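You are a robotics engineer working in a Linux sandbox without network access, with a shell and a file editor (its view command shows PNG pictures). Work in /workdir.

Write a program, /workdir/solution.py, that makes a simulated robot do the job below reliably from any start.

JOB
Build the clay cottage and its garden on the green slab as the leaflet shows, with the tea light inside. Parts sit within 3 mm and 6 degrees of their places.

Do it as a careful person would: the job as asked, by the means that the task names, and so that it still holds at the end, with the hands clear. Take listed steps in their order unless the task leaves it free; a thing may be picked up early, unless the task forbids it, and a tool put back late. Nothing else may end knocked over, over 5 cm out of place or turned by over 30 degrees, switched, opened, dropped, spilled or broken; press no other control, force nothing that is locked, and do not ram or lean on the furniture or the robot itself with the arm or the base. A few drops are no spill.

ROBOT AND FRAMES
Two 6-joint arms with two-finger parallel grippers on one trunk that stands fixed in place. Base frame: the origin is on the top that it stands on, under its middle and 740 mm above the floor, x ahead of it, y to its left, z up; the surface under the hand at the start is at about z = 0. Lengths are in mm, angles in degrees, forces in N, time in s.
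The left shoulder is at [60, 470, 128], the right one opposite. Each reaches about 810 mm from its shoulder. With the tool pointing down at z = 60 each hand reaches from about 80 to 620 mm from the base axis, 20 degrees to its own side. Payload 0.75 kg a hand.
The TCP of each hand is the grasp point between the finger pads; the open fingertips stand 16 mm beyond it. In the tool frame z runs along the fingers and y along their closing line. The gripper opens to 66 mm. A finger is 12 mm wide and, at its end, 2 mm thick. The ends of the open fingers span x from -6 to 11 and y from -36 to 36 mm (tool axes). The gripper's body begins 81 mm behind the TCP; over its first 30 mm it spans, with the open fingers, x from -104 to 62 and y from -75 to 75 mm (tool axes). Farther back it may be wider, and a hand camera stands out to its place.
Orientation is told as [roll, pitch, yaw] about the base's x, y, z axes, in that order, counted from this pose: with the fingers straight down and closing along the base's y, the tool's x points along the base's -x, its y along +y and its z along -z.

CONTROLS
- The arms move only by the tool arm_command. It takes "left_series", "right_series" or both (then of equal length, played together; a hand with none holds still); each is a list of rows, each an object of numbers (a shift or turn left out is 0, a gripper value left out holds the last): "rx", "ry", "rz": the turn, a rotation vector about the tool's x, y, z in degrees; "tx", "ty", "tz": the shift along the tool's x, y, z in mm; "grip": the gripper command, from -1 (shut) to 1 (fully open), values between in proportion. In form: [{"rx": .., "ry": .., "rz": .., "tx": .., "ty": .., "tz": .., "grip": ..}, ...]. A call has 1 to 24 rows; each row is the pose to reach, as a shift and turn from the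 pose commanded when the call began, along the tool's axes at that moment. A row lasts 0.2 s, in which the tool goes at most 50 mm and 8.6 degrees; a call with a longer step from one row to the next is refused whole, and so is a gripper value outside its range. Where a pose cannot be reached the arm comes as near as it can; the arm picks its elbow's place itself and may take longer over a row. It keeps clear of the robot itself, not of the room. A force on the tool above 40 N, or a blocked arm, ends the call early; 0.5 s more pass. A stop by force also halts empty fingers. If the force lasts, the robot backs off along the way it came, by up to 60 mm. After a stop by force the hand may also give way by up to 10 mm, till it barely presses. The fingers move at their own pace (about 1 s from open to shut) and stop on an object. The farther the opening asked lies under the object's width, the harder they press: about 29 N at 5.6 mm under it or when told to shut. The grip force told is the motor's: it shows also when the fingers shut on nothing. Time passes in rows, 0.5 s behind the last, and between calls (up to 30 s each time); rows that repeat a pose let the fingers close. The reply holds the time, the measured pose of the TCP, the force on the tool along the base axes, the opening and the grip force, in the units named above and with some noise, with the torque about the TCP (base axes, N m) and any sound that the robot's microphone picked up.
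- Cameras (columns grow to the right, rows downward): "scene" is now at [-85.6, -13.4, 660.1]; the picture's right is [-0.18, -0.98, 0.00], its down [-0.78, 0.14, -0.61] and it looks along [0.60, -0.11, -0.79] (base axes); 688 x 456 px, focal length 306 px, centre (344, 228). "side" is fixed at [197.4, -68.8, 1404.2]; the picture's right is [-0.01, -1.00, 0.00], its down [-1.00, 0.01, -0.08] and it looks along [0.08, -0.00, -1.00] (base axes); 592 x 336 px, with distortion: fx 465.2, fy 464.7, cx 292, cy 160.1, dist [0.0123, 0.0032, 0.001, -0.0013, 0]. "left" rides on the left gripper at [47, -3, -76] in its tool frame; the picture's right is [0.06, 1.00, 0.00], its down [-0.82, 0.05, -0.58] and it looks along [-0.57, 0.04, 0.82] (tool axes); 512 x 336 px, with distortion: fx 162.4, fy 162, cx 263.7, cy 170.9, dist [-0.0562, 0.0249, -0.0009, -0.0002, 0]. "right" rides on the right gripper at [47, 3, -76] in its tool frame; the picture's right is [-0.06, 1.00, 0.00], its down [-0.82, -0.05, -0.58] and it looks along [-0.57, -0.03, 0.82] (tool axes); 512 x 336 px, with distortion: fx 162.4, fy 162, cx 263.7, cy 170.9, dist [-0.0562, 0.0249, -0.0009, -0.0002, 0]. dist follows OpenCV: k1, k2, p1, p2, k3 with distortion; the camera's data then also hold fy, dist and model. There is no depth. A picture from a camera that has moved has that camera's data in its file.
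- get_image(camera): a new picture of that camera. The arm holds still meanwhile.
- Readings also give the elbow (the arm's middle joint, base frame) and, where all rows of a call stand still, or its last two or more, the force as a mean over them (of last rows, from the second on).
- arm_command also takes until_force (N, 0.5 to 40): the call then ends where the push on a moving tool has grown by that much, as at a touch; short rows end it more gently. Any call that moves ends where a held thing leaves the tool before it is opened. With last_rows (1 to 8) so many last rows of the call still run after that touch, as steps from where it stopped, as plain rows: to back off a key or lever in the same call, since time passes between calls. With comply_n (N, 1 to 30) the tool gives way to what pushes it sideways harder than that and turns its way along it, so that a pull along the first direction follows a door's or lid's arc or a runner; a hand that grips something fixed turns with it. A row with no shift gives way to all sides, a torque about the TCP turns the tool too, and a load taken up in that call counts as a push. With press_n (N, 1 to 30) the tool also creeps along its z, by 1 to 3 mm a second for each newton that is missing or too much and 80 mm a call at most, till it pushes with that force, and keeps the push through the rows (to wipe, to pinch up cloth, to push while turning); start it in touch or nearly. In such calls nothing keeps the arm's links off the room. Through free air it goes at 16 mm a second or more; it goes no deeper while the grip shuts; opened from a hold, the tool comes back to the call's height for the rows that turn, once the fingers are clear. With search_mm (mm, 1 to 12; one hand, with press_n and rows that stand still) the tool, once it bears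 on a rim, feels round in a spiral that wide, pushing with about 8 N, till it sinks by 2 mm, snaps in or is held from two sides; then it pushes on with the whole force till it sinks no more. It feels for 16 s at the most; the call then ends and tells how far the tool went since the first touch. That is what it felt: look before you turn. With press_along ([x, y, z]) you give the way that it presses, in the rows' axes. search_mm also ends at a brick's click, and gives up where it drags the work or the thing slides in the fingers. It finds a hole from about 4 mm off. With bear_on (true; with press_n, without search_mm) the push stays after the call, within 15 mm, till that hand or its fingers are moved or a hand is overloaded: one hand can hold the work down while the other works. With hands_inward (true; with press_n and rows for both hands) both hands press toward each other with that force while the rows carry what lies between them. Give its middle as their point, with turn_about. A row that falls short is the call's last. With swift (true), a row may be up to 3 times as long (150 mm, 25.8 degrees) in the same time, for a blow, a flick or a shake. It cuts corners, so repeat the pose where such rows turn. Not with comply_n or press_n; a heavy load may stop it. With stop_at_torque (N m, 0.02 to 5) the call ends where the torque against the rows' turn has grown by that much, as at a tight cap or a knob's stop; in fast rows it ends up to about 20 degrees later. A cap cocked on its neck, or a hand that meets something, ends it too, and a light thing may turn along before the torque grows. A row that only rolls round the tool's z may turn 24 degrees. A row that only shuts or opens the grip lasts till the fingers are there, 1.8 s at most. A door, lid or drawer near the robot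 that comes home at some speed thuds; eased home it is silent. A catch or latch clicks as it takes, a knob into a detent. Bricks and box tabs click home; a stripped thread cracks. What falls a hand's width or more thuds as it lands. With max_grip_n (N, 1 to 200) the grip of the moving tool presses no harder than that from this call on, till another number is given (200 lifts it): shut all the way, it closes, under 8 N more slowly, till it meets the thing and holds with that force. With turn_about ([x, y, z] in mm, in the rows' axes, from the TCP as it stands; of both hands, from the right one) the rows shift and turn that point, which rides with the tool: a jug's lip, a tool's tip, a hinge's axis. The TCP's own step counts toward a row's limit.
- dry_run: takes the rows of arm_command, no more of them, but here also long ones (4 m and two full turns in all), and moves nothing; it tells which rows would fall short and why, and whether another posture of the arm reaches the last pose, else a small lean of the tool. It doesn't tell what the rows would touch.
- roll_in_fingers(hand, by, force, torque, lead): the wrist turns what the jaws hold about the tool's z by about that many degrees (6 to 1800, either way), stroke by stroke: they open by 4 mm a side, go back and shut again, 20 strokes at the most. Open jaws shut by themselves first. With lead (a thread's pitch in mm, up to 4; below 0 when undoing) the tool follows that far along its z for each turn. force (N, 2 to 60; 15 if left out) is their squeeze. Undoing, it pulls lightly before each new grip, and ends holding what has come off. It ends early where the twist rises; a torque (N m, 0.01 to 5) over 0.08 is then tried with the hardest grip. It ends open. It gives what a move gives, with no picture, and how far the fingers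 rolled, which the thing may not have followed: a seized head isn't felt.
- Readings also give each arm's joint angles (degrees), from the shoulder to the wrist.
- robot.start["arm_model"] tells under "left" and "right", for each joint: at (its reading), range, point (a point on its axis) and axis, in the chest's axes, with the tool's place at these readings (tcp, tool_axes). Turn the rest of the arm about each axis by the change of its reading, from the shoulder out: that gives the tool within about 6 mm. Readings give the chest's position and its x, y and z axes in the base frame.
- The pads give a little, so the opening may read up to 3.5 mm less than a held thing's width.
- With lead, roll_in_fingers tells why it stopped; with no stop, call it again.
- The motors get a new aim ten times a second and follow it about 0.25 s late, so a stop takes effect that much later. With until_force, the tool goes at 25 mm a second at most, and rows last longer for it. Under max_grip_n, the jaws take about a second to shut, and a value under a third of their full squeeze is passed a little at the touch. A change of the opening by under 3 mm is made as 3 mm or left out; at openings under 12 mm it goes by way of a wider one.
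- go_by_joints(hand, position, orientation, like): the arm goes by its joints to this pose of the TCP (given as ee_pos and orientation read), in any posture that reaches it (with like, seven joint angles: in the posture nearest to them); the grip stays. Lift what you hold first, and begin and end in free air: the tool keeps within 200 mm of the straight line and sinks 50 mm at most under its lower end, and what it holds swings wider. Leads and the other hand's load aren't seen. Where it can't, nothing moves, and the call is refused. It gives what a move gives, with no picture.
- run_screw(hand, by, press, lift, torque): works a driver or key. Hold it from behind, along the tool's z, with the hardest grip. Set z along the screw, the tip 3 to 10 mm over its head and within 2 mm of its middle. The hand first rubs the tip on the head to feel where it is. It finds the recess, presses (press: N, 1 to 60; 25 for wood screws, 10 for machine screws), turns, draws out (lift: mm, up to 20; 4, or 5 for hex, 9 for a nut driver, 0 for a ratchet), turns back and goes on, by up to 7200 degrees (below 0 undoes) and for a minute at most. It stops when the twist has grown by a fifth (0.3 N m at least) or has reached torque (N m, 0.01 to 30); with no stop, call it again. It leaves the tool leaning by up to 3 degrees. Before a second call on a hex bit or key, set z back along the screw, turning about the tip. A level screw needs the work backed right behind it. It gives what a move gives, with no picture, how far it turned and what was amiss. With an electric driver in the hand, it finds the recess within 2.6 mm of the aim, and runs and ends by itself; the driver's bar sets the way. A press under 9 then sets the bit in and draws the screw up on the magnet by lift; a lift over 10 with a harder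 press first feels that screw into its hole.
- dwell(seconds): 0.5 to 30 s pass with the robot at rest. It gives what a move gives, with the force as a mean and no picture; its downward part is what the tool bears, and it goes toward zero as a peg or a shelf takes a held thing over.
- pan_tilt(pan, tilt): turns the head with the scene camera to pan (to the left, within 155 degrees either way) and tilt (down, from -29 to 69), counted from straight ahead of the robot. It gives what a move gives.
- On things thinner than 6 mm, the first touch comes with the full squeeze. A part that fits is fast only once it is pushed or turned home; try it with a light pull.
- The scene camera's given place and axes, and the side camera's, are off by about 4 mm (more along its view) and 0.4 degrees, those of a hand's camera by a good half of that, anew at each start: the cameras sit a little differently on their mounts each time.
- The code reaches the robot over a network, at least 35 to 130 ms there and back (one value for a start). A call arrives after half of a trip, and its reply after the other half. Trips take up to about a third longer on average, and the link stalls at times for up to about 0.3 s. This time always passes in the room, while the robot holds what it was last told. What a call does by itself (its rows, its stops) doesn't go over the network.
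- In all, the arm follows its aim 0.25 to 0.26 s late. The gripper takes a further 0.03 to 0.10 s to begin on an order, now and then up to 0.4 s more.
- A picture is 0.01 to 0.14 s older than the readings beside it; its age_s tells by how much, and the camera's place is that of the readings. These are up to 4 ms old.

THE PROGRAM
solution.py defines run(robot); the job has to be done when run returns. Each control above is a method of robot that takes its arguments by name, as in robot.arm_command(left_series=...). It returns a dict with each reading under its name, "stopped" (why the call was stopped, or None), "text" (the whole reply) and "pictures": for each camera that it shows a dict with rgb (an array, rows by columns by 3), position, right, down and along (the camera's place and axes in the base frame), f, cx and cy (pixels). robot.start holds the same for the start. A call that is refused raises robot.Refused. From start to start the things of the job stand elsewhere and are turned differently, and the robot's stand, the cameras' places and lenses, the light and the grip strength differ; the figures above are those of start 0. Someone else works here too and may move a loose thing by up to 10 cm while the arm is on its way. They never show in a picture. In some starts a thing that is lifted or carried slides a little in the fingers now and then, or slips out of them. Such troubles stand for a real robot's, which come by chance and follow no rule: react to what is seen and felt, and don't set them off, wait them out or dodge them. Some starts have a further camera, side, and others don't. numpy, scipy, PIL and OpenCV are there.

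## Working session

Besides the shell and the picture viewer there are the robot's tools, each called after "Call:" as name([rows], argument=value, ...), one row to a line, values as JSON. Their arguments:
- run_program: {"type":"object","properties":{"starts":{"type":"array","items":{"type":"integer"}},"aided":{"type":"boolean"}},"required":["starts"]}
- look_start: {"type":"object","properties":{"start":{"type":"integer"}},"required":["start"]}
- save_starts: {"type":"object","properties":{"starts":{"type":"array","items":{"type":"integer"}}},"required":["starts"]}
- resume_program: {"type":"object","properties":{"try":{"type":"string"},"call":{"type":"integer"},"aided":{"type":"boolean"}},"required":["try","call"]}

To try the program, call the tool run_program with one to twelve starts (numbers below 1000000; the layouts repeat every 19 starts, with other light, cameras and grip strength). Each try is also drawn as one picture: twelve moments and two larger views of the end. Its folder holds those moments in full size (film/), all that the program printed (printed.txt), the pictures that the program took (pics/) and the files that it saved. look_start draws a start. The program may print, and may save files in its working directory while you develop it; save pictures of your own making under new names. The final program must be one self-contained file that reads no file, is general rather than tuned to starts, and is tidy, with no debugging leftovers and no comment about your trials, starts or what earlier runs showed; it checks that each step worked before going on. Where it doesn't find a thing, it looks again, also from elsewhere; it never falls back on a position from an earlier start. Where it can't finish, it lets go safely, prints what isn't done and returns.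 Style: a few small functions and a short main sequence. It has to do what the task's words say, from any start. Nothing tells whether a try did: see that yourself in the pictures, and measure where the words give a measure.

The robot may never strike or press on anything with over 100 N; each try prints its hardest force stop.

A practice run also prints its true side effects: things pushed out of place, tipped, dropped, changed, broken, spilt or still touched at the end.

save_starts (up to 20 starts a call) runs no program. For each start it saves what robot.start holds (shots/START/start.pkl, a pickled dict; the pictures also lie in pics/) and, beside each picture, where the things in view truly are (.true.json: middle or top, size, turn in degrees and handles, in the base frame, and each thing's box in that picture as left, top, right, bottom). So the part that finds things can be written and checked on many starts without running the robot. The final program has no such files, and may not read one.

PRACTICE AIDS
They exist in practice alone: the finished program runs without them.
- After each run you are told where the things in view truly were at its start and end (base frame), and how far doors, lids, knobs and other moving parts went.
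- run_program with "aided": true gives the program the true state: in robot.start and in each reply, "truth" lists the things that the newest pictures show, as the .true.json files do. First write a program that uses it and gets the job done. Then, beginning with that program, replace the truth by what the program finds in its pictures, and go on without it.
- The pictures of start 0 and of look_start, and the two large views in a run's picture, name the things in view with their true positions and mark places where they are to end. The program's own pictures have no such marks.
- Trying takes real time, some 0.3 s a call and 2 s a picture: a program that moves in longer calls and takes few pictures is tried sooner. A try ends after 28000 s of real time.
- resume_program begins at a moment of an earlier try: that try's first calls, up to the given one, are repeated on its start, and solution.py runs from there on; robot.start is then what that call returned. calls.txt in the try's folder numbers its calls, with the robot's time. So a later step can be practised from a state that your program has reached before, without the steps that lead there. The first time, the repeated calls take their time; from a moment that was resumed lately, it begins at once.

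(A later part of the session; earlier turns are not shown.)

```bash
cd /workdir && cat src/c_arm.py src/d_view.py
```

```text
# ---------------------------------------------------------------- the arms

DOWN = np.diag([-1.0, 1.0, -1.0, 1.0])
LOWEST, HIGHEST = np.array([[-30, -80, 30, -120, 13, -163], [105, 65, 158, 120, 117, 163]])
RESERVE = np.array([10, 3.5, 12, 30, 7, 10])
PARKED = np.array([5.0, -20, 105, 0, 85, 0])
FRICTION = np.array([0.1, 0.6, 0.25, 0.12, 0.15, 0.15])
FINGERTIP = np.array([3.7, 0.0, 12.0])


def finger_balls():
    balls = [(x, 16, -70, 12) for x in (-8, 8)]
    for z in (15, 12, 8, 4, -1, -7, -14, -22, -31, -41, -52):
        back = 16 - z
        r = 0.9 + 0.125 * back
        for x in np.linspace(-1.2 - 0.3 * back + r, 8.6 + 0.27 * back - r, 4):
            balls.append((x, 0.1 * back + r, z, r + 0.3))
    return np.array(balls)


FOOT = Solid(lathe([(100, 0), (111, 25), (118, 50), (116, 88), (55, 260)], "grey"))
FINGER_BALLS = finger_balls()
HAND_BALLS = np.array([(-83, 0, -114, 33), (-45, 0, -125, 22), (52, 0, -82, 12), (33, 0, -87, 8),
                       (0, 0, -125, 33), (0, 0, -160, 36), (0, 0, -200, 42)]
                      + [(x, y, -92, 14) for x in (-9, 9) for y in range(-63, 64, 14)], float)


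def placed_balls(T, balls):
    return np.c_[apply(T, balls[:, :3]), balls[:, 3]]


def hand_balls(T, width):
    finger = FINGER_BALLS + (0, width / 2, 0, 0)
    return placed_balls(T, np.vstack([HAND_BALLS, finger, finger * (1, -1, 1, 1)]))


class Chain:
    """An arm's kinematics, with errors in its six joints, its stand (six) and its camera's mount (six)."""

    def __init__(self, side, errors=np.zeros(18)):
        self.side, self.errors = side, errors
        self.signs = np.array([side, 1, 1, side, 1, side])
        self.stand = nudged(shift(60, -470 * side, 128), errors[6:12])

    def links(self, q):
        a = (q + self.errors[:6]) * self.signs
        elbow = self.stand @ turn(z=a[0]) @ turn(y=a[1]) @ shift(59.55, 0, 300) @ turn(y=a[2])
        wrist = elbow @ shift(z=300) @ turn(z=a[3]) @ turn(y=a[4]) @ turn(z=a[5])
        return self.stand, elbow, wrist, wrist @ shift(z=199.77)

    def tool(self, q):
        return self.links(q)[-1]

    def joints(self, T):
        local = inv(self.stand) @ T
        wrist = apply(local, (0, 0, -199.77))
        upper, span = np.hypot(59.55, 300), np.linalg.norm(wrist)
        slope = np.degrees(np.arccos(wrist[2] / span))
        rise, fall = (np.degrees(np.arccos(max(-1, min(1, (a * a + span * span - b * b) / (2 * a * span)))))
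                      for a, b in ((upper, 300), (300, upper)))
        M = (turn(z=heading(wrist)) @ turn(y=slope + fall)).T @ local
        a = [heading(wrist), slope - rise - 11.227, rise + fall + 11.227,
             heading(M[:, 2]), lean(M), heading((-M[2, 0], M[2, 1]))]
        return np.array(a) * self.signs - self.errors[:6]

    def reach(self, T, reserve=0):
        """The joint angles for a tool pose, or None where it is out of easy reach by more than the reserve."""
        q = self.joints(T)
        return q if (q > LOWEST - reserve).all() and (q < HIGHEST + reserve).all() else None


class Arm:
    """One arm: where it is and what it holds, and moves along joint paths that allow for friction."""

    def __init__(self, robot, name):
        self.robot, self.name = robot, name
        self.nominal = self.chain = Chain(1 if name == "right" else -1)
        self.held = self.hold = self.grasp = self.other = None
        self.read(robot.start)
        self.mount = inv(self.tool) @ camera_pose(robot.start["pictures"][name])
        self.aim, self.target, self.sense = self.q, self.q, np.zeros(6)

    def read(self, reply):
        T = shift(*reply[self.name + "_ee_pos"])
        T[:3, :3] = Rotation.from_euler("xyz", reply[self.name + "_orientation"], degrees=True).as_matrix()
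        self.q = self.nominal.joints(T @ DOWN)
        self.width = reply[self.name + "_gripper_width"]

    @property
    def tool(self):
        return self.chain.tool(self.q)

    @property
    def lens(self):
        return nudged(self.mount, self.chain.errors[12:])

    def balls(self, q, width=None):
        shoulder, elbow, wrist, tool = self.chain.links(q)
        crook = apply(elbow @ turn(y=-q[2]), (-60, 0, 0))
        spine = np.vstack([np.linspace(elbow[:3, 3], wrist[:3, 3], 9)[:-1], np.linspace(shoulder[:3, 3], crook, 5)])
        return np.vstack([np.c_[spine, [32] * 8 + [48] * 5], hand_balls(tool, self.width if width is None else width)])

    def bare_room(self, q, things, width):
        """How far the arm alone, opened to this width, would keep off the things and itself."""
        balls = self.balls(q, width)
        forearm, upper_arm, hand = np.split(balls, (8, 13))
        own = min(FOOT.distance(hand[:, :3] - self.chain.stand[:3, 3] * (1, 1, 0), hand[:, 3], 30),
                  between(hand, upper_arm) - 30, between(hand[:1], forearm) + 20)
        return min(clearance(balls, things), 4 * own)

    def room(self, q, things):
        """How far the arm, with what it holds, keeps off the things, itself and the other arm."""
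        balls, room = self.balls(q), self.bare_room(q, things, self.width)
        if self.held:
            dots = np.insert(apply(self.chain.tool(q) @ self.hold, self.held.solid.dots), 3, 1, axis=1)
            balls, room = np.vstack([balls, dots]), clearance(dots, things, room)
        return min(room, between(balls, self.other.balls(self.other.q)))

    def raised(self, T, rise):
        """A tool pose lifted by the rise, and drawn off the arm's own foot if it is close to that."""
        outward = (T[:3, 3] - self.chain.stand[:3, 3]) * (1, 1, 0)
        return shift(*rise * UP + unit(outward) * max(0, 140 - np.linalg.norm(outward))) @ T

    def anchor(self, q):
        """Goes to a posture by its absolute pose, after which the pose that rows count from is known."""
        T = self.nominal.tool(q)
        angles = Rotation.from_matrix((T @ DOWN)[:3, :3]).as_euler("xyz", degrees=True)
        self.read(self.robot.go_by_joints(hand=self.name, position=T[:3, 3].tolist(),
                                          orientation=angles.tolist(), like=np.insert(q, 2, 0).tolist()))
        self.aim, self.target, self.sense = q, q, np.clip((q - self.q) / FRICTION, -1, 1)

    def send(self, aims, **options):
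        """Plays the joint aims as rows; a stop is a Trouble."""
        for first in range(0, len(aims), 22):
            start, part = inv(self.nominal.tool(self.aim)), aims[first:first + 22]
            steps = [gap(np.eye(4), start @ self.nominal.tool(q)) for q in part]
            rows = [dict(zip(("tx", "ty", "tz", "rx", "ry", "rz"), map(float, step))) for step in steps]
            reply = self.robot.arm_command(**{self.name + "_series": rows}, **options)
            self.read(reply)
            self.aim = part[-1]
            if reply["stopped"] or "short" in reply["text"]:
                self.aim, self.target, self.sense = self.q, self.q, np.zeros(6)
                raise Trouble(f"the {self.name} arm was stopped: {reply['stopped']}")

    def play(self, postures, trust):
        """Plays a posture a row, each joint led by as much as its friction holds it back. Trust is the share
        of the last move's miss that is made good: all of it in free air, none of it in contact."""
        last = self.target + trust * (self.q - self.target)
        bias, aims = self.aim - last - self.sense * FRICTION, []
        for q in postures:
            self.sense = np.clip(self.sense + (q - last) / 0.1, -1, 1)
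            aims.append(q + bias + self.sense * FRICTION)
            self.target = last = q
        self.send(aims + aims[-1:])

    def follow(self, path, pace=1.0, trust=1.0):
        """Goes through the joint postures, easing in and out."""
        starts = [self.target + trust * (self.q - self.target)] + path
        knots = np.vstack([np.linspace(a, b, 8, endpoint=False) for a, b in zip(starts, path)] + [path[-1]])
        poses = [self.nominal.tool(q) for q in knots]
        costs = [max(np.divide(apart(A, B), (30, 5.8))) + 1e-6 for A, B in zip(poses, poses[1:])]
        along = np.r_[0, np.cumsum(costs)] / pace
        count = int(np.ceil(along[-1] + 1.2))
        speeds = np.minimum(1, 0.4 * (1 + np.minimum(np.arange(count), np.arange(count)[::-1])))
        marks = np.cumsum(speeds) / speeds.sum() * along[-1]
        self.play(np.stack([np.interp(marks, along, column) for column in knots.T], 1), trust)

    def line(self, start, end):
        """The joint postures along a straight move of the tool, or None where it leaves the reach."""
        count = int(max(np.divide(apart(start, end), (12, 6)))) + 1
        path = [self.chain.reach(nudged(start, gap(start, end) * (i + 1) / count), RESERVE) for i in range(count)]
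        return None if any(q is None for q in path) else path

    def glide(self, T, pace=0.3, trust=1.0):
        path = self.line(self.chain.tool(self.target + trust * (self.q - self.target)), T)
        if path is None:
            raise Trouble(f"the {self.name} arm is at the end of its reach")
        self.follow(path, pace, trust)

    def settle(self, T, within=1.0):
        """Closes in on a pose through free air, in ever shorter moves."""
        rest = gap(T, self.tool)
        distance = np.linalg.norm(rest[:3])
        for short in (10, 4):
            if distance > short + 3:
                self.glide(nudged(T, rest * short / distance))
        for _ in range(5):
            self.glide(T, 0.2, 0.7)
            if apart(self.tool, T)[0] < within:
                return

    def travel(self, goal, things):
        """Goes to a posture by a clear way, if it can by one that leads plainly over the things or round the other arm."""
        def detours(q):
            raised = [q - (0, rise, 0, 0, 0, 0) for rise in (8, 18)]
            folded = [np.r_[yaw, PARKED[1:5] - (15, 0, 0, 0), q[5]] for yaw in (q[0], min(q[0], 25))]
            backed = self.chain.reach(self.chain.tool(q) @ shift(z=-60), RESERVE)
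            firsts = [[], raised[:1], raised[1:]] + [[backed]] * (backed is not None)
            return [first + second for first in firsts for second in ([], folded[:1], folded[1:])]

        @functools.cache
        def clear(a, b, margin):
            steps = np.linspace(a, b, int(np.max(abs(np.subtract(b, a)) / (1.5, 1.5, 2, 4, 4, 7))) + 2)[1:]
            return all(self.room(q, things) >= min(margin, *(room - 2 + np.abs(q - end).max() for end, room in ends))
                       for first in range(4) for q in steps[first::4])

        ends = [(q, self.room(q, things)) for q in (self.q, goal)]
        ways = [[self.q] + out + back[::-1] + [goal] for out in detours(self.q) for back in detours(goal)]
        for margin, way in itertools.product((22, 8), sorted(ways, key=length)):
            if all(clear(tuple(a), tuple(b), margin) for a, b in zip(way, way[1:])):
                return self.follow(way[1:])
        note("no plain way", self.name, self.q, goal, ends[0][1], ends[1][1]) #dev
        self.follow(winding_way(self.q, goal, lambda a, b: clear(tuple(a), tuple(b), 12))[1:], 0.6)

    def grip(self, width, **options):
        if abs(width - self.width) < 1:
            return
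        rows = [{"grip": float(np.clip(width / 33 - 1, -1, 1))}]
        self.read(self.robot.arm_command(**{self.name + "_series": rows}, **options))

    def viewpoints(self, target, distances, slopes):
        """Postures from which the camera has the target in the clear part of its picture."""
        for distance, slope, side, roll in itertools.product(distances, slopes, range(0, 360, 20), (0, 180)):
            sight = shift(*target) @ turn(z=side) @ turn(y=-slope) @ DOWN @ shift(z=-distance) @ turn(z=roll)
            q = self.chain.reach(sight @ turn(y=10) @ shift(*-self.lens[:3, 3]))
            if q is not None:
                yield q


def length(way):
    return np.linalg.norm(np.diff(way, axis=0) / (1, 1, 1, 2, 2, 2), axis=1).sum()


def winding_way(start, goal, clear):
    """A clear way between two postures, grown at random from both ends."""
    random, trees = np.random.default_rng(0), ([[start]], [[goal]])
    for i in range(1500):
        via = random.uniform(LOWEST, HIGHEST)
        way = min(trees[i % 2], key=lambda way: length([way[-1], via]))
        way = way + [way[-1] + (via - way[-1]) * min(1, 25 / length([way[-1], via]))]
        if clear(*way[-2:]):
            trees[i % 2].append(way)
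            other = min(trees[1 - i % 2], key=lambda other: length([other[-1], way[-1]]))
            if clear(way[-1], other[-1]):
                return other + way[::-1] if i % 2 else way + other[::-1]
    raise Trouble("the arm finds no clear way")


def between(balls, others, padding=0.0):
    """The least distance between two sets of balls, their radii grown by the padding's share."""
    return (cdist(balls[:, :3], others[:, :3]) - (balls[:, 3:] + others[:, 3]) * (1 + padding)).min()


def camera_pose(picture):
    u, _, v = np.linalg.svd(np.c_[picture["right"], picture["down"], picture["along"]])
    T = shift(*picture["position"])
    T[:3, :3] = u @ v
    return T


# ---------------------------------------------------------------- pictures

# Ranges of log(red / green), log(blue / green) and log brightness, counted from those of the table's wood.
PAINTS = {"lawn": [(-0.6, -0.22), (-0.45, 0.05), (-1.8, 0.7)], "leaf": [(-0.9, -0.3), (-0.4, 0.08), (-1.8, -0.1)],
          "blue": [(-1.2, -0.22), (0.3, 1.4), (-1.2, 0.7)], "red": [(0.22, 1.4), (-0.4, 0.35), (-1.6, 0.6)],
          "brown": [(0.04, 0.28), (-0.4, 0.14), (-1.7, -0.25)], "white": [(-0.32, -0.04), (0.08, 0.44), (-0.6, 2)],
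          "cream": [(-0.3, -0.04), (0.04, 0.36), (-0.6, 2)], "pine": [(-0.22, 0.04), (-0.1, 0.14), (0.22, 2)],
          "flame": [(-0.2, 0.4), (-1.2, 0), (-0.4, 2)]}
# How far shade and the light thrown back by nearby things may widen those ranges.
SHADE = np.array([(-0.14, 0.07), (-0.26, 0.05), (-0.4, 0.3)])
WOOD = np.array([0.2, -0.33])

# A finger's cross-sections: z, its span in x, and its span outward from the gripping line.
FINGER_SECTIONS = [(16, -1.5, 9, 0.3, 3), (-39, -18, 20, 6, 22), (-46, -20, 26.5, 6.5, 25), (-53, -23, 27.5, 7, 26),
                   (-59, -22, 24, 7.5, 26), (-61, -17, 18, 7.5, 25), (-80, -17, 18, 7.5, 25), (-80, -19, 18, -40, 42),
                   (-90, -19, 10, -40, 42)]


class Edges:
    """Points on the edges of a thing that a picture should show: in space, in the picture, the way
    across the edge out of the face that shows, that face's paint, and whether the paint ends there."""

    def __init__(self, *columns):
        self.columns = columns
        self.points, self.pixels, self.across, self.paints, self.outline = columns

    def __len__(self):
        return len(self.points)

    def only(self, keep):
        return Edges(*(column[keep] for column in self.columns))


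class View:
    """A picture with its camera's pose, and what of the robot stands in its way."""

    freedom = np.ones(6)

    def __init__(self, picture, T, balls=(), wood=None):
        self.image, self.T, self.balls = picture["rgb"], T, np.reshape(balls, (-1, 4))
        self.focal = np.array([picture["f"], picture.get("fy", picture["f"])])
        self.centre = np.array([picture["cx"], picture["cy"]]) - 0.5
        self.distortion = np.array(picture.get("dist", np.zeros(5)), float)
        self.size = np.array(self.image.shape[1::-1])
        self.frame = np.pad(np.zeros(self.size[::-1] - 6, np.uint8), 3, constant_values=1)
        self.mask, self.wood, self.q, self.doubt = self.frame, wood, None, None
        self.tints = {}

    def tones(self):
        soft = cv2.GaussianBlur(np.float32(self.image), (0, 0), 0.7) + 8
        return np.log(np.dstack([soft[..., 0] / soft[..., 1], soft[..., 2] / soft[..., 1], soft.mean(2)]))

    def table_tone(self):
        """The tone that the table's wood has for this camera."""
        top = grid(range(0, 560, 10), range(-450, 450, 10), 0)
        top = top[apply(inv(self.T), top)[:, 2] > 50]
        tones = self.tones[self.index(self.project(top[self.shows(top, [])]))]
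        wood = np.median(tones, 0)
        for _ in range(3):
            wood = np.median(tones[(abs(tones - wood) / (1, 1, 5)).max(1).argsort()[:len(tones) // 2]], 0)
        return wood

    def tint(self, paint, shaded=False):
        """How well each pixel has the paint's colour, from 0 to 1."""
        if (paint, shaded) not in self.tints:
            tint = self.tint(paint) if shaded else 0
            for one in paint.split(" or "):
                low, high = np.float32((PAINTS[one] + shaded * SHADE).T + self.wood)
                inside = (0.5 + np.minimum(self.tones - low, high - self.tones) / np.float32([0.06, 0.06, 0.2])).clip(0, 1)
                tint = np.maximum(tint, inside[..., 0] * inside[..., 1] * inside[..., 2] * (0.8 if shaded else 1))
            self.tints[paint, shaded] = np.float16(tint * (self.mask == 0))
        return self.tints[paint, shaded]

    def vivid(self):
        """The image with the wood's grain and shadows toned down and all other colours strengthened."""
        wood = unit(np.exp([WOOD[0], 0, WOOD[1]]))
        return cv2.transform(np.float32(self.image), 2.2 * np.eye(3) - 1.4 * np.outer(wood, wood))

    def contrasts(self):
        """For eight directions, how much of an edge across it each pixel has, from 0 to 1."""
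        soft = cv2.GaussianBlur(self.vivid, (0, 0), 1.0)
        gx, gy = cv2.Sobel(soft, -1, 1, 0) / 8, cv2.Sobel(soft, -1, 0, 1) / 8
        angles = np.float32(np.arange(8) * np.pi / 8)
        slopes = np.sqrt([cv2.transform((gx * np.cos(a) + gy * np.sin(a)) ** 2, np.ones((1, 3))) for a in angles])
        excess = (slopes - 0.7 * np.roll(slopes, 4, 0) - 1).clip(0)
        return np.float16(1.3 * excess / (excess + 8) * (self.mask == 0))

    def index(self, pixels):
        places = pixels.round().clip(0, self.size - 1).astype(int)
        return places[..., 1], places[..., 0]

    def mask_fingers(self, lens, width, margin):
        self.mask = self.frame.copy()
        for side in (-1, 1):
            rings = [level(rect(x0 - margin, x1 + margin, side * (width / 2 + y0 - margin),
                                side * (width / 2 + y1 + margin)), z) for z, x0, x1, y0, y1 in FINGER_SECTIONS]
            for pair in zip(rings, rings[1:]):
                corners = self.pixels(apply(inv(lens), np.vstack(pair))).round().astype(np.int32)
                cv2.fillConvexPoly(self.mask, cv2.convexHull(corners), 1)
        self.mask = cv2.dilate(self.mask, np.ones((5, 5)))

    def pixels(self, local):
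        x, y = (local[:, :2] / np.maximum(local[:, 2:], 1)).T
        k1, k2, p1, p2, k3 = self.distortion
        r = np.minimum(x * x + y * y, 5)
        gain = 1 + r * (k1 + r * (k2 + r * k3))
        bent = x * gain + 2 * p1 * x * y + p2 * (r + 2 * x * x), y * gain + p1 * (r + 2 * y * y) + 2 * p2 * x * y
        return np.stack(bent, 1) * self.focal + self.centre

    def project(self, points):
        return self.pixels(apply(inv(self.T), np.reshape(points, (-1, 3))))

    def shows(self, points, things):
        eye = self.T[:3, 3]
        seen = self.mask[self.index(self.project(points))] == 0
        for thing in things:
            if seen.any():
                back = inv(thing.T)
                seen[seen] = ~thing.solid.hides(apply(back, eye), apply(back, points[seen]))
        centres = self.balls[:, :3] - eye
        along = unit(points - eye) @ centres.T
        nearest = along.clip(0, np.linalg.norm(points - eye, axis=1, keepdims=True))
        off = (centres ** 2).sum(1) + nearest * (nearest - 2 * along)
        return seen & (off > (self.balls[:, 3] + 2) ** 2).all(1)

    def edges(self, thing, others=(), spacing=2.0):
        solid, local = thing.solid, inv(self.T) @ thing.T
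        front = (solid.normals @ inv(local)[:3, 3] > solid.offsets)[solid.sides]
        outline = front[:, 0] != front[:, 1]
        pieces = np.flatnonzero(outline | (solid.sharp & front[:, 0]))
        a, b = (apply(local, end[pieces]) for end in solid.pieces)
        chords = self.pixels(b) - self.pixels(a)
        lengths = np.linalg.norm(chords, axis=1) * (np.minimum(a[:, 2], b[:, 2]) > 15)
        total = np.r_[0, np.cumsum(lengths)]
        marks = np.arange(spacing / 2, total[-1], spacing)
        j = np.searchsorted(total, marks) - 1
        points = apply(self.T, a[j] + (b - a)[j] * ((marks - total[j]) / lengths[j])[:, None])
        second = (3 * front + (solid.normals @ thing.T[2, :3])[solid.sides])[pieces[j]].argmax(1)
        across = unit(chords)[j, ::-1] * np.where(second[:, None], (1, -1), (-1, 1))
        paints = solid.colours[solid.sides[pieces[j], second]]
        edges = Edges(points, self.project(points), across, paints, (outline | solid.painted)[pieces[j]])
        seen = self.shows(points, [thing] + [other for other in others if other is not thing])
        return edges.only(seen & (paints != "wood"))


def sample(image, pixels):
    """The image's values at an array of places, whose last axis is (column, row)."""
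    places = pixels.astype(np.float32).reshape(len(pixels), -1, 2)
    values = cv2.remap(image, places, None, cv2.INTER_CUBIC, borderMode=cv2.BORDER_REPLICATE)
    return values.reshape(pixels.shape[:-1] + image.shape[2:])
```

```bash
cd /workdir && cat src/e_fit.py src/f_world.py
```

```text
# ---------------------------------------------------------------- fitting shapes to pictures

def slack(sideways, height=0.0, tilt=0.0, spin=0.0):
    """How far a pose may be off, as columns of nudges."""
    return np.diag([sideways, sideways, height, tilt, tilt, spin]).astype(float)


def about(point, T):
    """Changes nudges that turn about a point into nudges of the pose T."""
    out = np.eye(6)
    out[:3, 3:] = np.radians(np.cross(np.eye(3), T[:3, 3] - point).T)
    return out


def find_edges(view, edges, reach):
    """How far across each edge point the picture has an edge, and how much that is worth."""
    steps = np.arange(-np.ceil(2 * reach) - 2, np.ceil(2 * reach) + 2.1, 0.5)
    line = edges.pixels[:, None] + steps[:, None] * edges.across[:, None]
    beside = edges.across[:, None, ::-1] * (0.8, -0.8)
    profile = sum(sample(view.vivid, line + k * beside) for k in (-1, 0, 1)) / 3
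    slope = 2 * np.linalg.norm(ndimage.gaussian_filter1d(profile, 1.0, axis=1, order=1), axis=2)
    before, here, after = slope[:, :-2], slope[:, 1:-1], slope[:, 2:]
    merit = ((here >= before) & (here > after) & (here > 4)) * np.minimum(here, 40)
    merit *= np.exp(-0.5 * (steps[1:-1] / (1.5 * reach)) ** 2)
    best = np.arange(len(edges)), merit.argmax(1)
    curve = np.minimum(before[best] - 2 * here[best] + after[best], -1e-3)
    offset = steps[1:-1][best[1]] + (0.25 * (before[best] - after[best]) / curve).clip(-0.5, 0.5)
    light = profile.mean(2).clip(0) + 5
    within, beyond = (light[best[0], (best[1] + k).clip(0, len(steps) - 1)] for k in (-3, 5))
    glare = 0.45 * (within - beyond) / (within + beyond)
    return offset - glare, (merit[best] > 0) * np.minimum(here[best] / 16, 1)


def fit(views, things, slacks, others=(), reaches=(3, 2, 1.5, 1, 1)):
    """Moves the things and views that have slack till the things' edges lie on those in the pictures."""
    slacks = {item: loose * item.freedom for item, loose in slacks.items()}
    place = {item: slice(6 * i, 6 * i + 6) for i, item in enumerate(slacks)}
    first = {item: item.T for item in slacks}
    state = np.zeros(6 * len(slacks))
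    for reach in reaches:
        blocks = []
        for view, thing in itertools.product(views, things):
            edges = view.edges(thing, {*things, *others})
            if len(edges) < 6:
                continue
            pull = np.stack([((view.project(edges.points + 0.01 * axis) - edges.pixels) * edges.across).sum(1)
                             for axis in np.eye(3)], 1) / 0.01
            rows = np.zeros((len(edges), len(state)))
            for item, sign in ((thing, 1), (view, -1)):
                if item in slacks:
                    lever = np.radians(np.cross(edges.points - item.T[:3, 3], pull))
                    rows[:, place[item]] = sign * np.c_[pull, lever] @ slacks[item]
            bias = np.c_[0.25 * edges.outline, 0.07 * edges.across]
            blocks.append((rows, bias, *find_edges(view, edges, reach), np.zeros(len(edges))))
        step = np.zeros(len(state))
        for _ in range(4):
            normal, right = np.eye(len(state)), -state
            for rows, bias, offset, worth, shared in blocks:
                rest = offset - rows @ step
                weight = worth / (0.25 * reach ** 2 + (rest - shared) ** 2)
                blame = np.linalg.solve(np.eye(3) + (bias.T * weight) @ bias, bias.T * weight)
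                shared[:] = bias @ (blame @ rest)
                weighted = (rows - bias @ (blame @ rows)).T * weight
                normal, right = normal + weighted @ rows, right + weighted @ offset
            step = np.linalg.solve(normal, right)
        state += step
        for item in slacks:
            item.T = nudged(first[item], slacks[item] @ state[place[item]])
    for item in slacks:
        item.doubt = slacks[item] @ np.linalg.inv(normal)[place[item], place[item]] @ slacks[item].T


def support(view, edges, shifts=0.0):
    """How well the picture bears out each edge point, in contrast and in colour, for each set of shifts."""
    pixels = edges.pixels + shifts
    direction = np.round(np.arctan2(edges.across[:, 1], edges.across[:, 0]) * 8 / np.pi).astype(int) % 8
    contrast = view.contrasts[(direction, *view.index(pixels))]
    tint = np.zeros(contrast.shape)
    for paint in set(edges.paints):
        these = edges.paints == paint
        inside, outside = (view.tint(paint, shaded)[view.index(pixels[..., these, :] + off * edges.across[these])]
                           for off, shaded in ((-1.5, view.q is not None), (2.5, False)))
        tint[..., these] = inside * (1 - 0.7 * outside * edges.outline[these])
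    return contrast, 0.3 + 0.7 * tint


def rough_evidence(view, edges, shifts):
    batches = (support(view, edges, shifts[i:i + 100]) for i in range(0, len(shifts), 100))
    return np.concatenate([((0.3 + 0.7 * contrast) * colour - 0.3).sum(-1) for contrast, colour in batches])


def agreement(view, thing, others):
    """For each of a thing's edge points in a view, how surely the picture has it just there, from 0 to 1."""
    edges = view.edges(thing, others, 1.5)
    if len(edges) < 6:
        return np.zeros(0)
    contrast, colour = support(view, edges)
    offset, worth = find_edges(view, edges, 1)
    return (0.3 + 0.7 * np.minimum(1.5 * contrast, 1) * (worth > 0) * np.exp(-0.6 * offset ** 2)) * colour


def merit(view, thing, others):
    """How well a view bears out a thing's pose, from 0 to 1; undecided where little of the thing shows."""
    marks = agreement(view, thing, others)
    return (marks.sum() + 0.45 * 6) / (len(marks) + 6)


def swing(view, things, others, span):
    """Turns a camera by up to span degrees to where its picture agrees best with the things."""
    edges = Edges(*map(np.concatenate, zip(*(view.edges(thing, others, 5).columns for thing in things))))
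    local = apply(inv(view.T), edges.points)
    turns = [turn(*span * np.array(t)) for t in itertools.product(*[np.linspace(-1, 1, n) for n in (23, 23, 7)])]
    shifts = np.array([np.float16(view.pixels(local @ T[:3, :3]) - edges.pixels) for T in turns])
    view.T = view.T @ turns[rough_evidence(view, edges, shifts).argmax()]


def fit_chain(arm, views):
    """Finds the errors of the arm that explain where its camera was; returns the views that they explain."""
    spread = np.repeat([1.0, 2.5, 6.0, 0.5, 3.0, 0.25], 3)
    scales = [np.linalg.inv(np.linalg.cholesky(4 * view.doubt + slack(0.15, 0.15, 0.04, 0.04) ** 2)) for view in views]

    def gaps(errors):
        chain, lens = Chain(arm.chain.side, errors), nudged(arm.mount, errors[12:])
        return [scale @ gap(chain.tool(view.q) @ lens, view.T) for view, scale in zip(views, scales)]

    def misfit(errors):
        return np.concatenate([step / (1 + step @ step / 20) ** 0.35 for step in gaps(errors)] + [errors / spread])

    errors = optimize.least_squares(misfit, np.zeros(18), x_scale=spread, max_nfev=40).x
    arm.chain = Chain(arm.chain.side, errors)
    return [view for view, step in zip(views, gaps(errors)) if step @ step < 60]


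# ---------------------------------------------------------------- finding things

def patches(views, kind, places, others, count):
    """Those of the places at which all views show a patch of the kind's colour and size."""
    merit = np.ones(len(places))
    for view in views:
        tint = np.float32(view.tint(kind.paint))
        for other in others:
            local = apply(inv(view.T) @ other.T, other.solid.dots)
            if other.kind.paint.startswith(kind.paint) and local[:, 2].min() > 15:
                hull = cv2.convexHull(view.pixels(local).round().astype(np.int32))
                cv2.polylines(cv2.fillConvexPoly(tint, hull, 0), [hull], True, 0, 3)
        local = apply(inv(view.T), places)
        sizes = np.round(2 * np.log2(0.5 * kind.girth * view.focal[0] / local[:, 2].clip(60)))
        blob = np.zeros(len(places))
        for size in np.unique(sizes):
            inner, outer = (cv2.GaussianBlur(tint, (0, 0), k * 2 ** (size / 2)) for k in (1, 2.5))
            blob[sizes == size] = (inner - 0.7 * outer)[view.index(view.pixels(local[sizes == size]))]
        merit *= blob.clip(0) ** (1 / len(views))
    while count and merit.max() > 0.04:
        best, count = places[merit.argmax()], count - 1
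        merit[np.linalg.norm((places - best)[:, :2], axis=1) < 1.3 * kind.girth] = 0
        yield best


def resting_poses(kind, heart):
    """The ways in which a thing may lie with its heart at this point."""
    for tilt in kind.tilts:
        span = 360 / len(kind.turns) if tilt % 180 == 0 else 360
        for yaw in np.arange(0, span, min(20, 400 / kind.radius)):
            yield shift(*heart) @ turn(z=yaw) @ turn(x=tilt) @ shift(*-kind.heart)


def fitted(views, kind, T, others, loose, reaches=(2, 1.5, 1, 1)):
    """A thing fitted from this pose, with the evidence for it and, as merit, how well the worst view agrees."""
    thing = Thing(kind, T)
    fit(views, [thing], {thing: about(apply(T, kind.heart), T) @ loose}, others, reaches)
    marks = [agreement(view, thing, others) for view in views]
    thing.evidence = sum((mark - 0.4).sum() for mark in marks)
    thing.merit = min((mark.sum() + 0.45 * 6) / (len(mark) + 6) for mark in marks)
    return thing


def surest(things):
    return max(filter(None, things), key=lambda thing: thing.evidence, default=None)


def best_pose(views, kind, guesses, others, span, rise, loose):
    """Tries the guesses, shifted by up to span sideways and rise in height, and fits the best of them."""
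    pixel = min(np.linalg.norm(guesses[0][:3, 3] - view.T[:3, 3]) / view.focal[0] for view in views)
    step = max(span / 14, rise / 4, 0.8 * pixel, 1.3)
    axes = [np.arange(-round(extent / step), round(extent / step) + 1) * step for extent in (span, span, rise)]
    moves, rough = np.array(list(itertools.product(*axes))), []
    for T in guesses:
        heart, total = apply(T, kind.heart), np.zeros(len(moves))
        for view in views:
            spacing = max(1.5, kind.radius * view.focal[0] / np.linalg.norm(heart - view.T[:3, 3]) / 8)
            edges = view.edges(Thing(kind, T), others if len(guesses) < 20 else (), spacing)
            total += spacing * rough_evidence(view, edges, (view.project(heart + moves) - view.project(heart))[:, None])
        rough.append((total.max(), shift(*moves[total.argmax()]) @ T))
    rough.sort(key=lambda pair: -pair[0])
    tilts = [round(lean(T) / 20) for _, T in rough]
    tried = [fitted(views, kind, T, others, loose) for i, (_, T) in enumerate(rough) if i < 3 or tilts[i] not in tilts[:i]]
    return surest(tried + [fitted(views, kind, T, others, loose, (5, 3, 2, 1.5, 1, 1)) for T in (guesses[0], surest(tried).T)])


def either_way(views, thing, others, loose):
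    """The thing or, if that fits the views better, the thing turned round."""
    return surest([thing, len(thing.kind.turns) == 1 and fitted(views, thing.kind, thing.T @ turn(z=180), others, loose)])


# ---------------------------------------------------------------- the table

# What the arms keep off: the camera's mast, and, counted from the board, the leaflet, the pots and the walls.
MAST = Kind("mast", loft([level(oval(0, 0, 62), 0), level(oval(-100, 0, 55), 700)], "grey"))
SURROUNDS = [Kind("leaflet", loft([level(rect(-215, 235, 190, 500), -9), level(rect(-215, 235, 335, 500), 260)], "grey")),
             Kind("pots", prism(rect(-700, 700, 245, 500), -9, 90, "grey")),
             Kind("back wall of the room", prism(rect(-900, 900, 330, 600), -9, 900, "grey")),
             Kind("side wall of the room", prism(rect(-900, -630, -900, 600), -9, 900, "grey"))]
UNSURVEYED = Kind("whatever lies about", moved(turn(z=-90), prism(mirrored([(190, 0), (650, 230), (650, 700)]), 0, 70, "grey")))


class Seat:
    """A place for a part on another thing. Its gates are the heights above it at which the part enters something."""

    def __init__(self, kind, base, place, *gates):
        self.kind, self.base, self.place, self.gates = kind, base, place, gates
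        self.depth = max(gates, default=0)

    @property
    def T(self):
        return self.base.T @ self.place

    def holds(self, part):
        placed = Thing(self.kind, part.twin(self.T))
        return np.linalg.norm(placed.middle - part.middle) < 2.2 and apart(placed.T, part.T)[1] < 5


class Table:
    """What is known of the things on the table, and the leaflet's steps as lists of seats."""

    def __init__(self):
        slab, rack, block = self.stands = [Thing(kind) for kind in (SLAB, RACK, BLOCK)]
        self.slab, self.rack, self.block, self.board = slab, rack, block, Thing(BOARD)
        roof, trunk = Thing(ROOF), Thing(TRUNK)
        self.parts = ([Thing(kind) for kind in RACK_LOAD] + [roof, trunk]
                      + [Thing(kind) for kind in (FENCE, CROWN, LIGHT, CHIMNEY, TOADSTOOL, TOADSTOOL, TOADSTOOL)])
        self.steps = [
            [Seat(DOOR, slab, shift(-44, -14, -16), 16, 5), Seat(LIGHT, slab, HOUSE @ shift(z=-6), 6)],
            [Seat(FRONT, slab, HOUSE @ shift(0, -32, -11), 49, 11), Seat(BACK, slab, HOUSE @ shift(0, 32, -11), 11)],
            [Seat(GABLE, slab, HOUSE @ shift(x) @ turn(z=90), 51, 20) for x in (-43, 43)],
            [Seat(ROOF, slab, HOUSE @ shift(z=42), 40, 6)],
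            [Seat(CHIMNEY, roof, shift(26, 0, 52), 12)],
            [Seat(TRUNK, slab, TRUNK_HOLE @ shift(z=-14), 14)],
            [Seat(CROWN, trunk, shift(z=48), 14)],
            [Seat(FENCE, slab, shift(58, -58, -12), 12)],
            [Seat(TOADSTOOL, slab, T @ shift(z=-12), 12) for T in TOADSTOOL_HOLES]]
        self.stores = ([Seat(kind, rack, T, 12) for kind, T in zip(RACK_LOAD, RACK_SLOTS)]
                       + [Seat(FENCE, block, shift(0, 20, -12), 12), Seat(TRUNK, block, shift(30, 85, -14), 14)])
        self.rests = ([Seat(TOADSTOOL, block, T @ shift(z=-12), 12) for T in BLOCK_HOLES]
                      + [Seat(CHIMNEY, block, BLOCK_SOCKET @ shift(z=-12), 12)] + self.steps[-1])
        self.built, self.false_leads = {}, []

    def things(self, *left_out):
        return [thing for thing in self.stands + [self.board] + self.parts
                if thing.T is not None and thing not in left_out]

    def obstacles(self, *left_out):
        fixed = [] if self.board.T is None else [Thing(kind, self.board.T) for kind in SURROUNDS]
        return self.things(*left_out) + fixed + [Thing(MAST, np.eye(4))]

    def loose(self):
        return [part for part in self.parts if part not in self.built.values()]

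    def unfilled(self):
        """The empty seats in the leaflet's order; within a step, the one that lies behind the others comes first."""
        def remoteness(seat):
            source = self.rack if seat.kind in RACK_LOAD else self.block
            return source.T is not None and apart(self.slab.T @ seat.place, source.T)[0]

        return [seat for step in self.steps for seat in sorted(step, key=remoteness)[::-1] if seat not in self.built]

    def free(self, seats, part):
        """Those of the seats that take this part and hold no other."""
        return [seat for seat in seats if seat.kind is part.kind
                and all(apart(seat.T, other.T)[0] > 15 for other in self.things(part) if other.kind is part.kind)]

    def clear_spots(self, part, attitude=np.eye(4)):
        """Places on the board or before it, near the middle of its front, where a part in this attitude has room."""
        things, spots = self.obstacles(part, self.board), []
        places = sorted(grid(range(-160, 290, 20), range(-255, 120, 20), 0), key=lambda p: np.hypot(p[0], p[1] + 135))
        for yaw in range(0, 1 if part.kind.round and lean(attitude) < 1 else 360, 45):
            T = turn(z=yaw) @ attitude
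            dots = apply(T, part.solid.dots)
            foot = np.r_[dots.mean(0)[:2], dots[:, 2].min()]
            for place in places:
                there = dots - foot + place
                on_board, before_it = abs(there[:, 1]).max() < 155, there[:, 1].max() < -175
                if (on_board or before_it) and clearance(np.insert(apply(self.board.T, there), 3, 0, 1), things) > 8:
                    spots.append(Seat(part.kind, self.board, shift(*place - foot - 9 * before_it * UP) @ T))
                    break
        return spots

    def carry_along(self, stand, before):
        """Lets the parts that were on a stand in its former pose follow it."""
        for part in self.things(self.board, *self.stands):
            if (abs(apply(inv(before), part.middle)) < stand.solid.high + (0, 0, 130)).all():
                part.T = stand.T @ inv(before) @ part.T

    def find_stand(self, view, stand, kind):
        others, before = [other for other in self.stands if other is not stand and other.T is not None], stand.T
        places = grid(range(150, 520, 4), range(-520, 520, 4), 9 - kind.solid.low[2] + kind.heart[2])
        guesses = [T for heart in patches([view], kind, places, others, 3) for T in resting_poses(kind, heart)]
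        best, loose = None, slack(5, spin=3)
        if guesses:
            best = best_pose([view], kind, guesses, others, 45, 0, loose)
            around = [shift(*move) @ best.T for move in grid((0, -56, 56), (0, -56, 56), 0)]
            best = either_way([view], best_pose([view], kind, around, others, 28, 0, loose), others, loose)
        if not best or best.merit < 0.4:
            raise Trouble(f"the {kind.name} is not to be seen")
        note("stand", kind.name, best.T[:3, 3], best.merit) #dev
        stand.T = best.T
        if before is not None:
            self.carry_along(stand, before)

    def place_board(self):
        along = heading(self.block.T[:3, 3] - self.rack.T[:3, 3]) + 1
        self.board.T = shift(*self.rack.T[:2, 3], 9) @ turn(z=along) @ shift(230)

    def grounded(self, kind, T, eye):
        """A pose moved along the line of sight till the thing rests on a stand, the board or the table."""
        ray, low = apply(T, kind.heart) - eye, apply(T, kind.solid.corners)[:, 2].min()
        for ground in self.stands + [self.board]:
            moved_pose = shift(*ray * (ground.T[2, 3] - low) / ray[2]) @ T
            if (abs(apply(inv(ground.T) @ moved_pose, kind.heart)) < ground.solid.high)[:2].all():
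                return moved_pose
        return shift(*ray * -low / ray[2]) @ T

    def spot(self, view, part):
        """Looks for a part all over the table in a view from above, and tells whether it is there."""
        kind, others, eye = part.kind, self.things(part), view.T[:3, 3]
        ground = grid(range(-560, 590, 2), range(-400, 250, 2), -9)
        ground = apply(self.board.T, ground[(ground[:, 1] < 180) | (ground[:, 0] > 240)])
        ground = ground[(ground[:, 0] > 0) & (cdist(ground, [(60, -470, 0), (60, 470, 0)]).min(1) > 100)]
        places = ground + (eye - ground) * (9 + 0.7 * kind.heart[2]) / eye[2]
        finds = [best_pose([view], kind, [self.grounded(kind, T, eye) for T in resting_poses(kind, heart)],
                           others, 3 + kind.radius / 6, 0, slack(3, spin=8))
                 for heart in patches([view], kind, places, others, 5)]
        for seat in self.free(self.stores + self.rests, part):
            finds.append(best_pose([view], kind, [seat.T], others, 3, 0, slack(1.5, spin=1)))
            finds[-1].evidence *= 1.3
        best = surest(find for find in finds if find.merit > 0.42
                      and all(np.linalg.norm(find.middle - lead) > 20 for lead in self.false_leads))
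        note("spot", kind.name, best and best.middle, best and lean(best.T), best and best.merit, np.array([f.evidence for f in finds])) #dev
        if best:
            part.T = best.T
        return bool(best)
```

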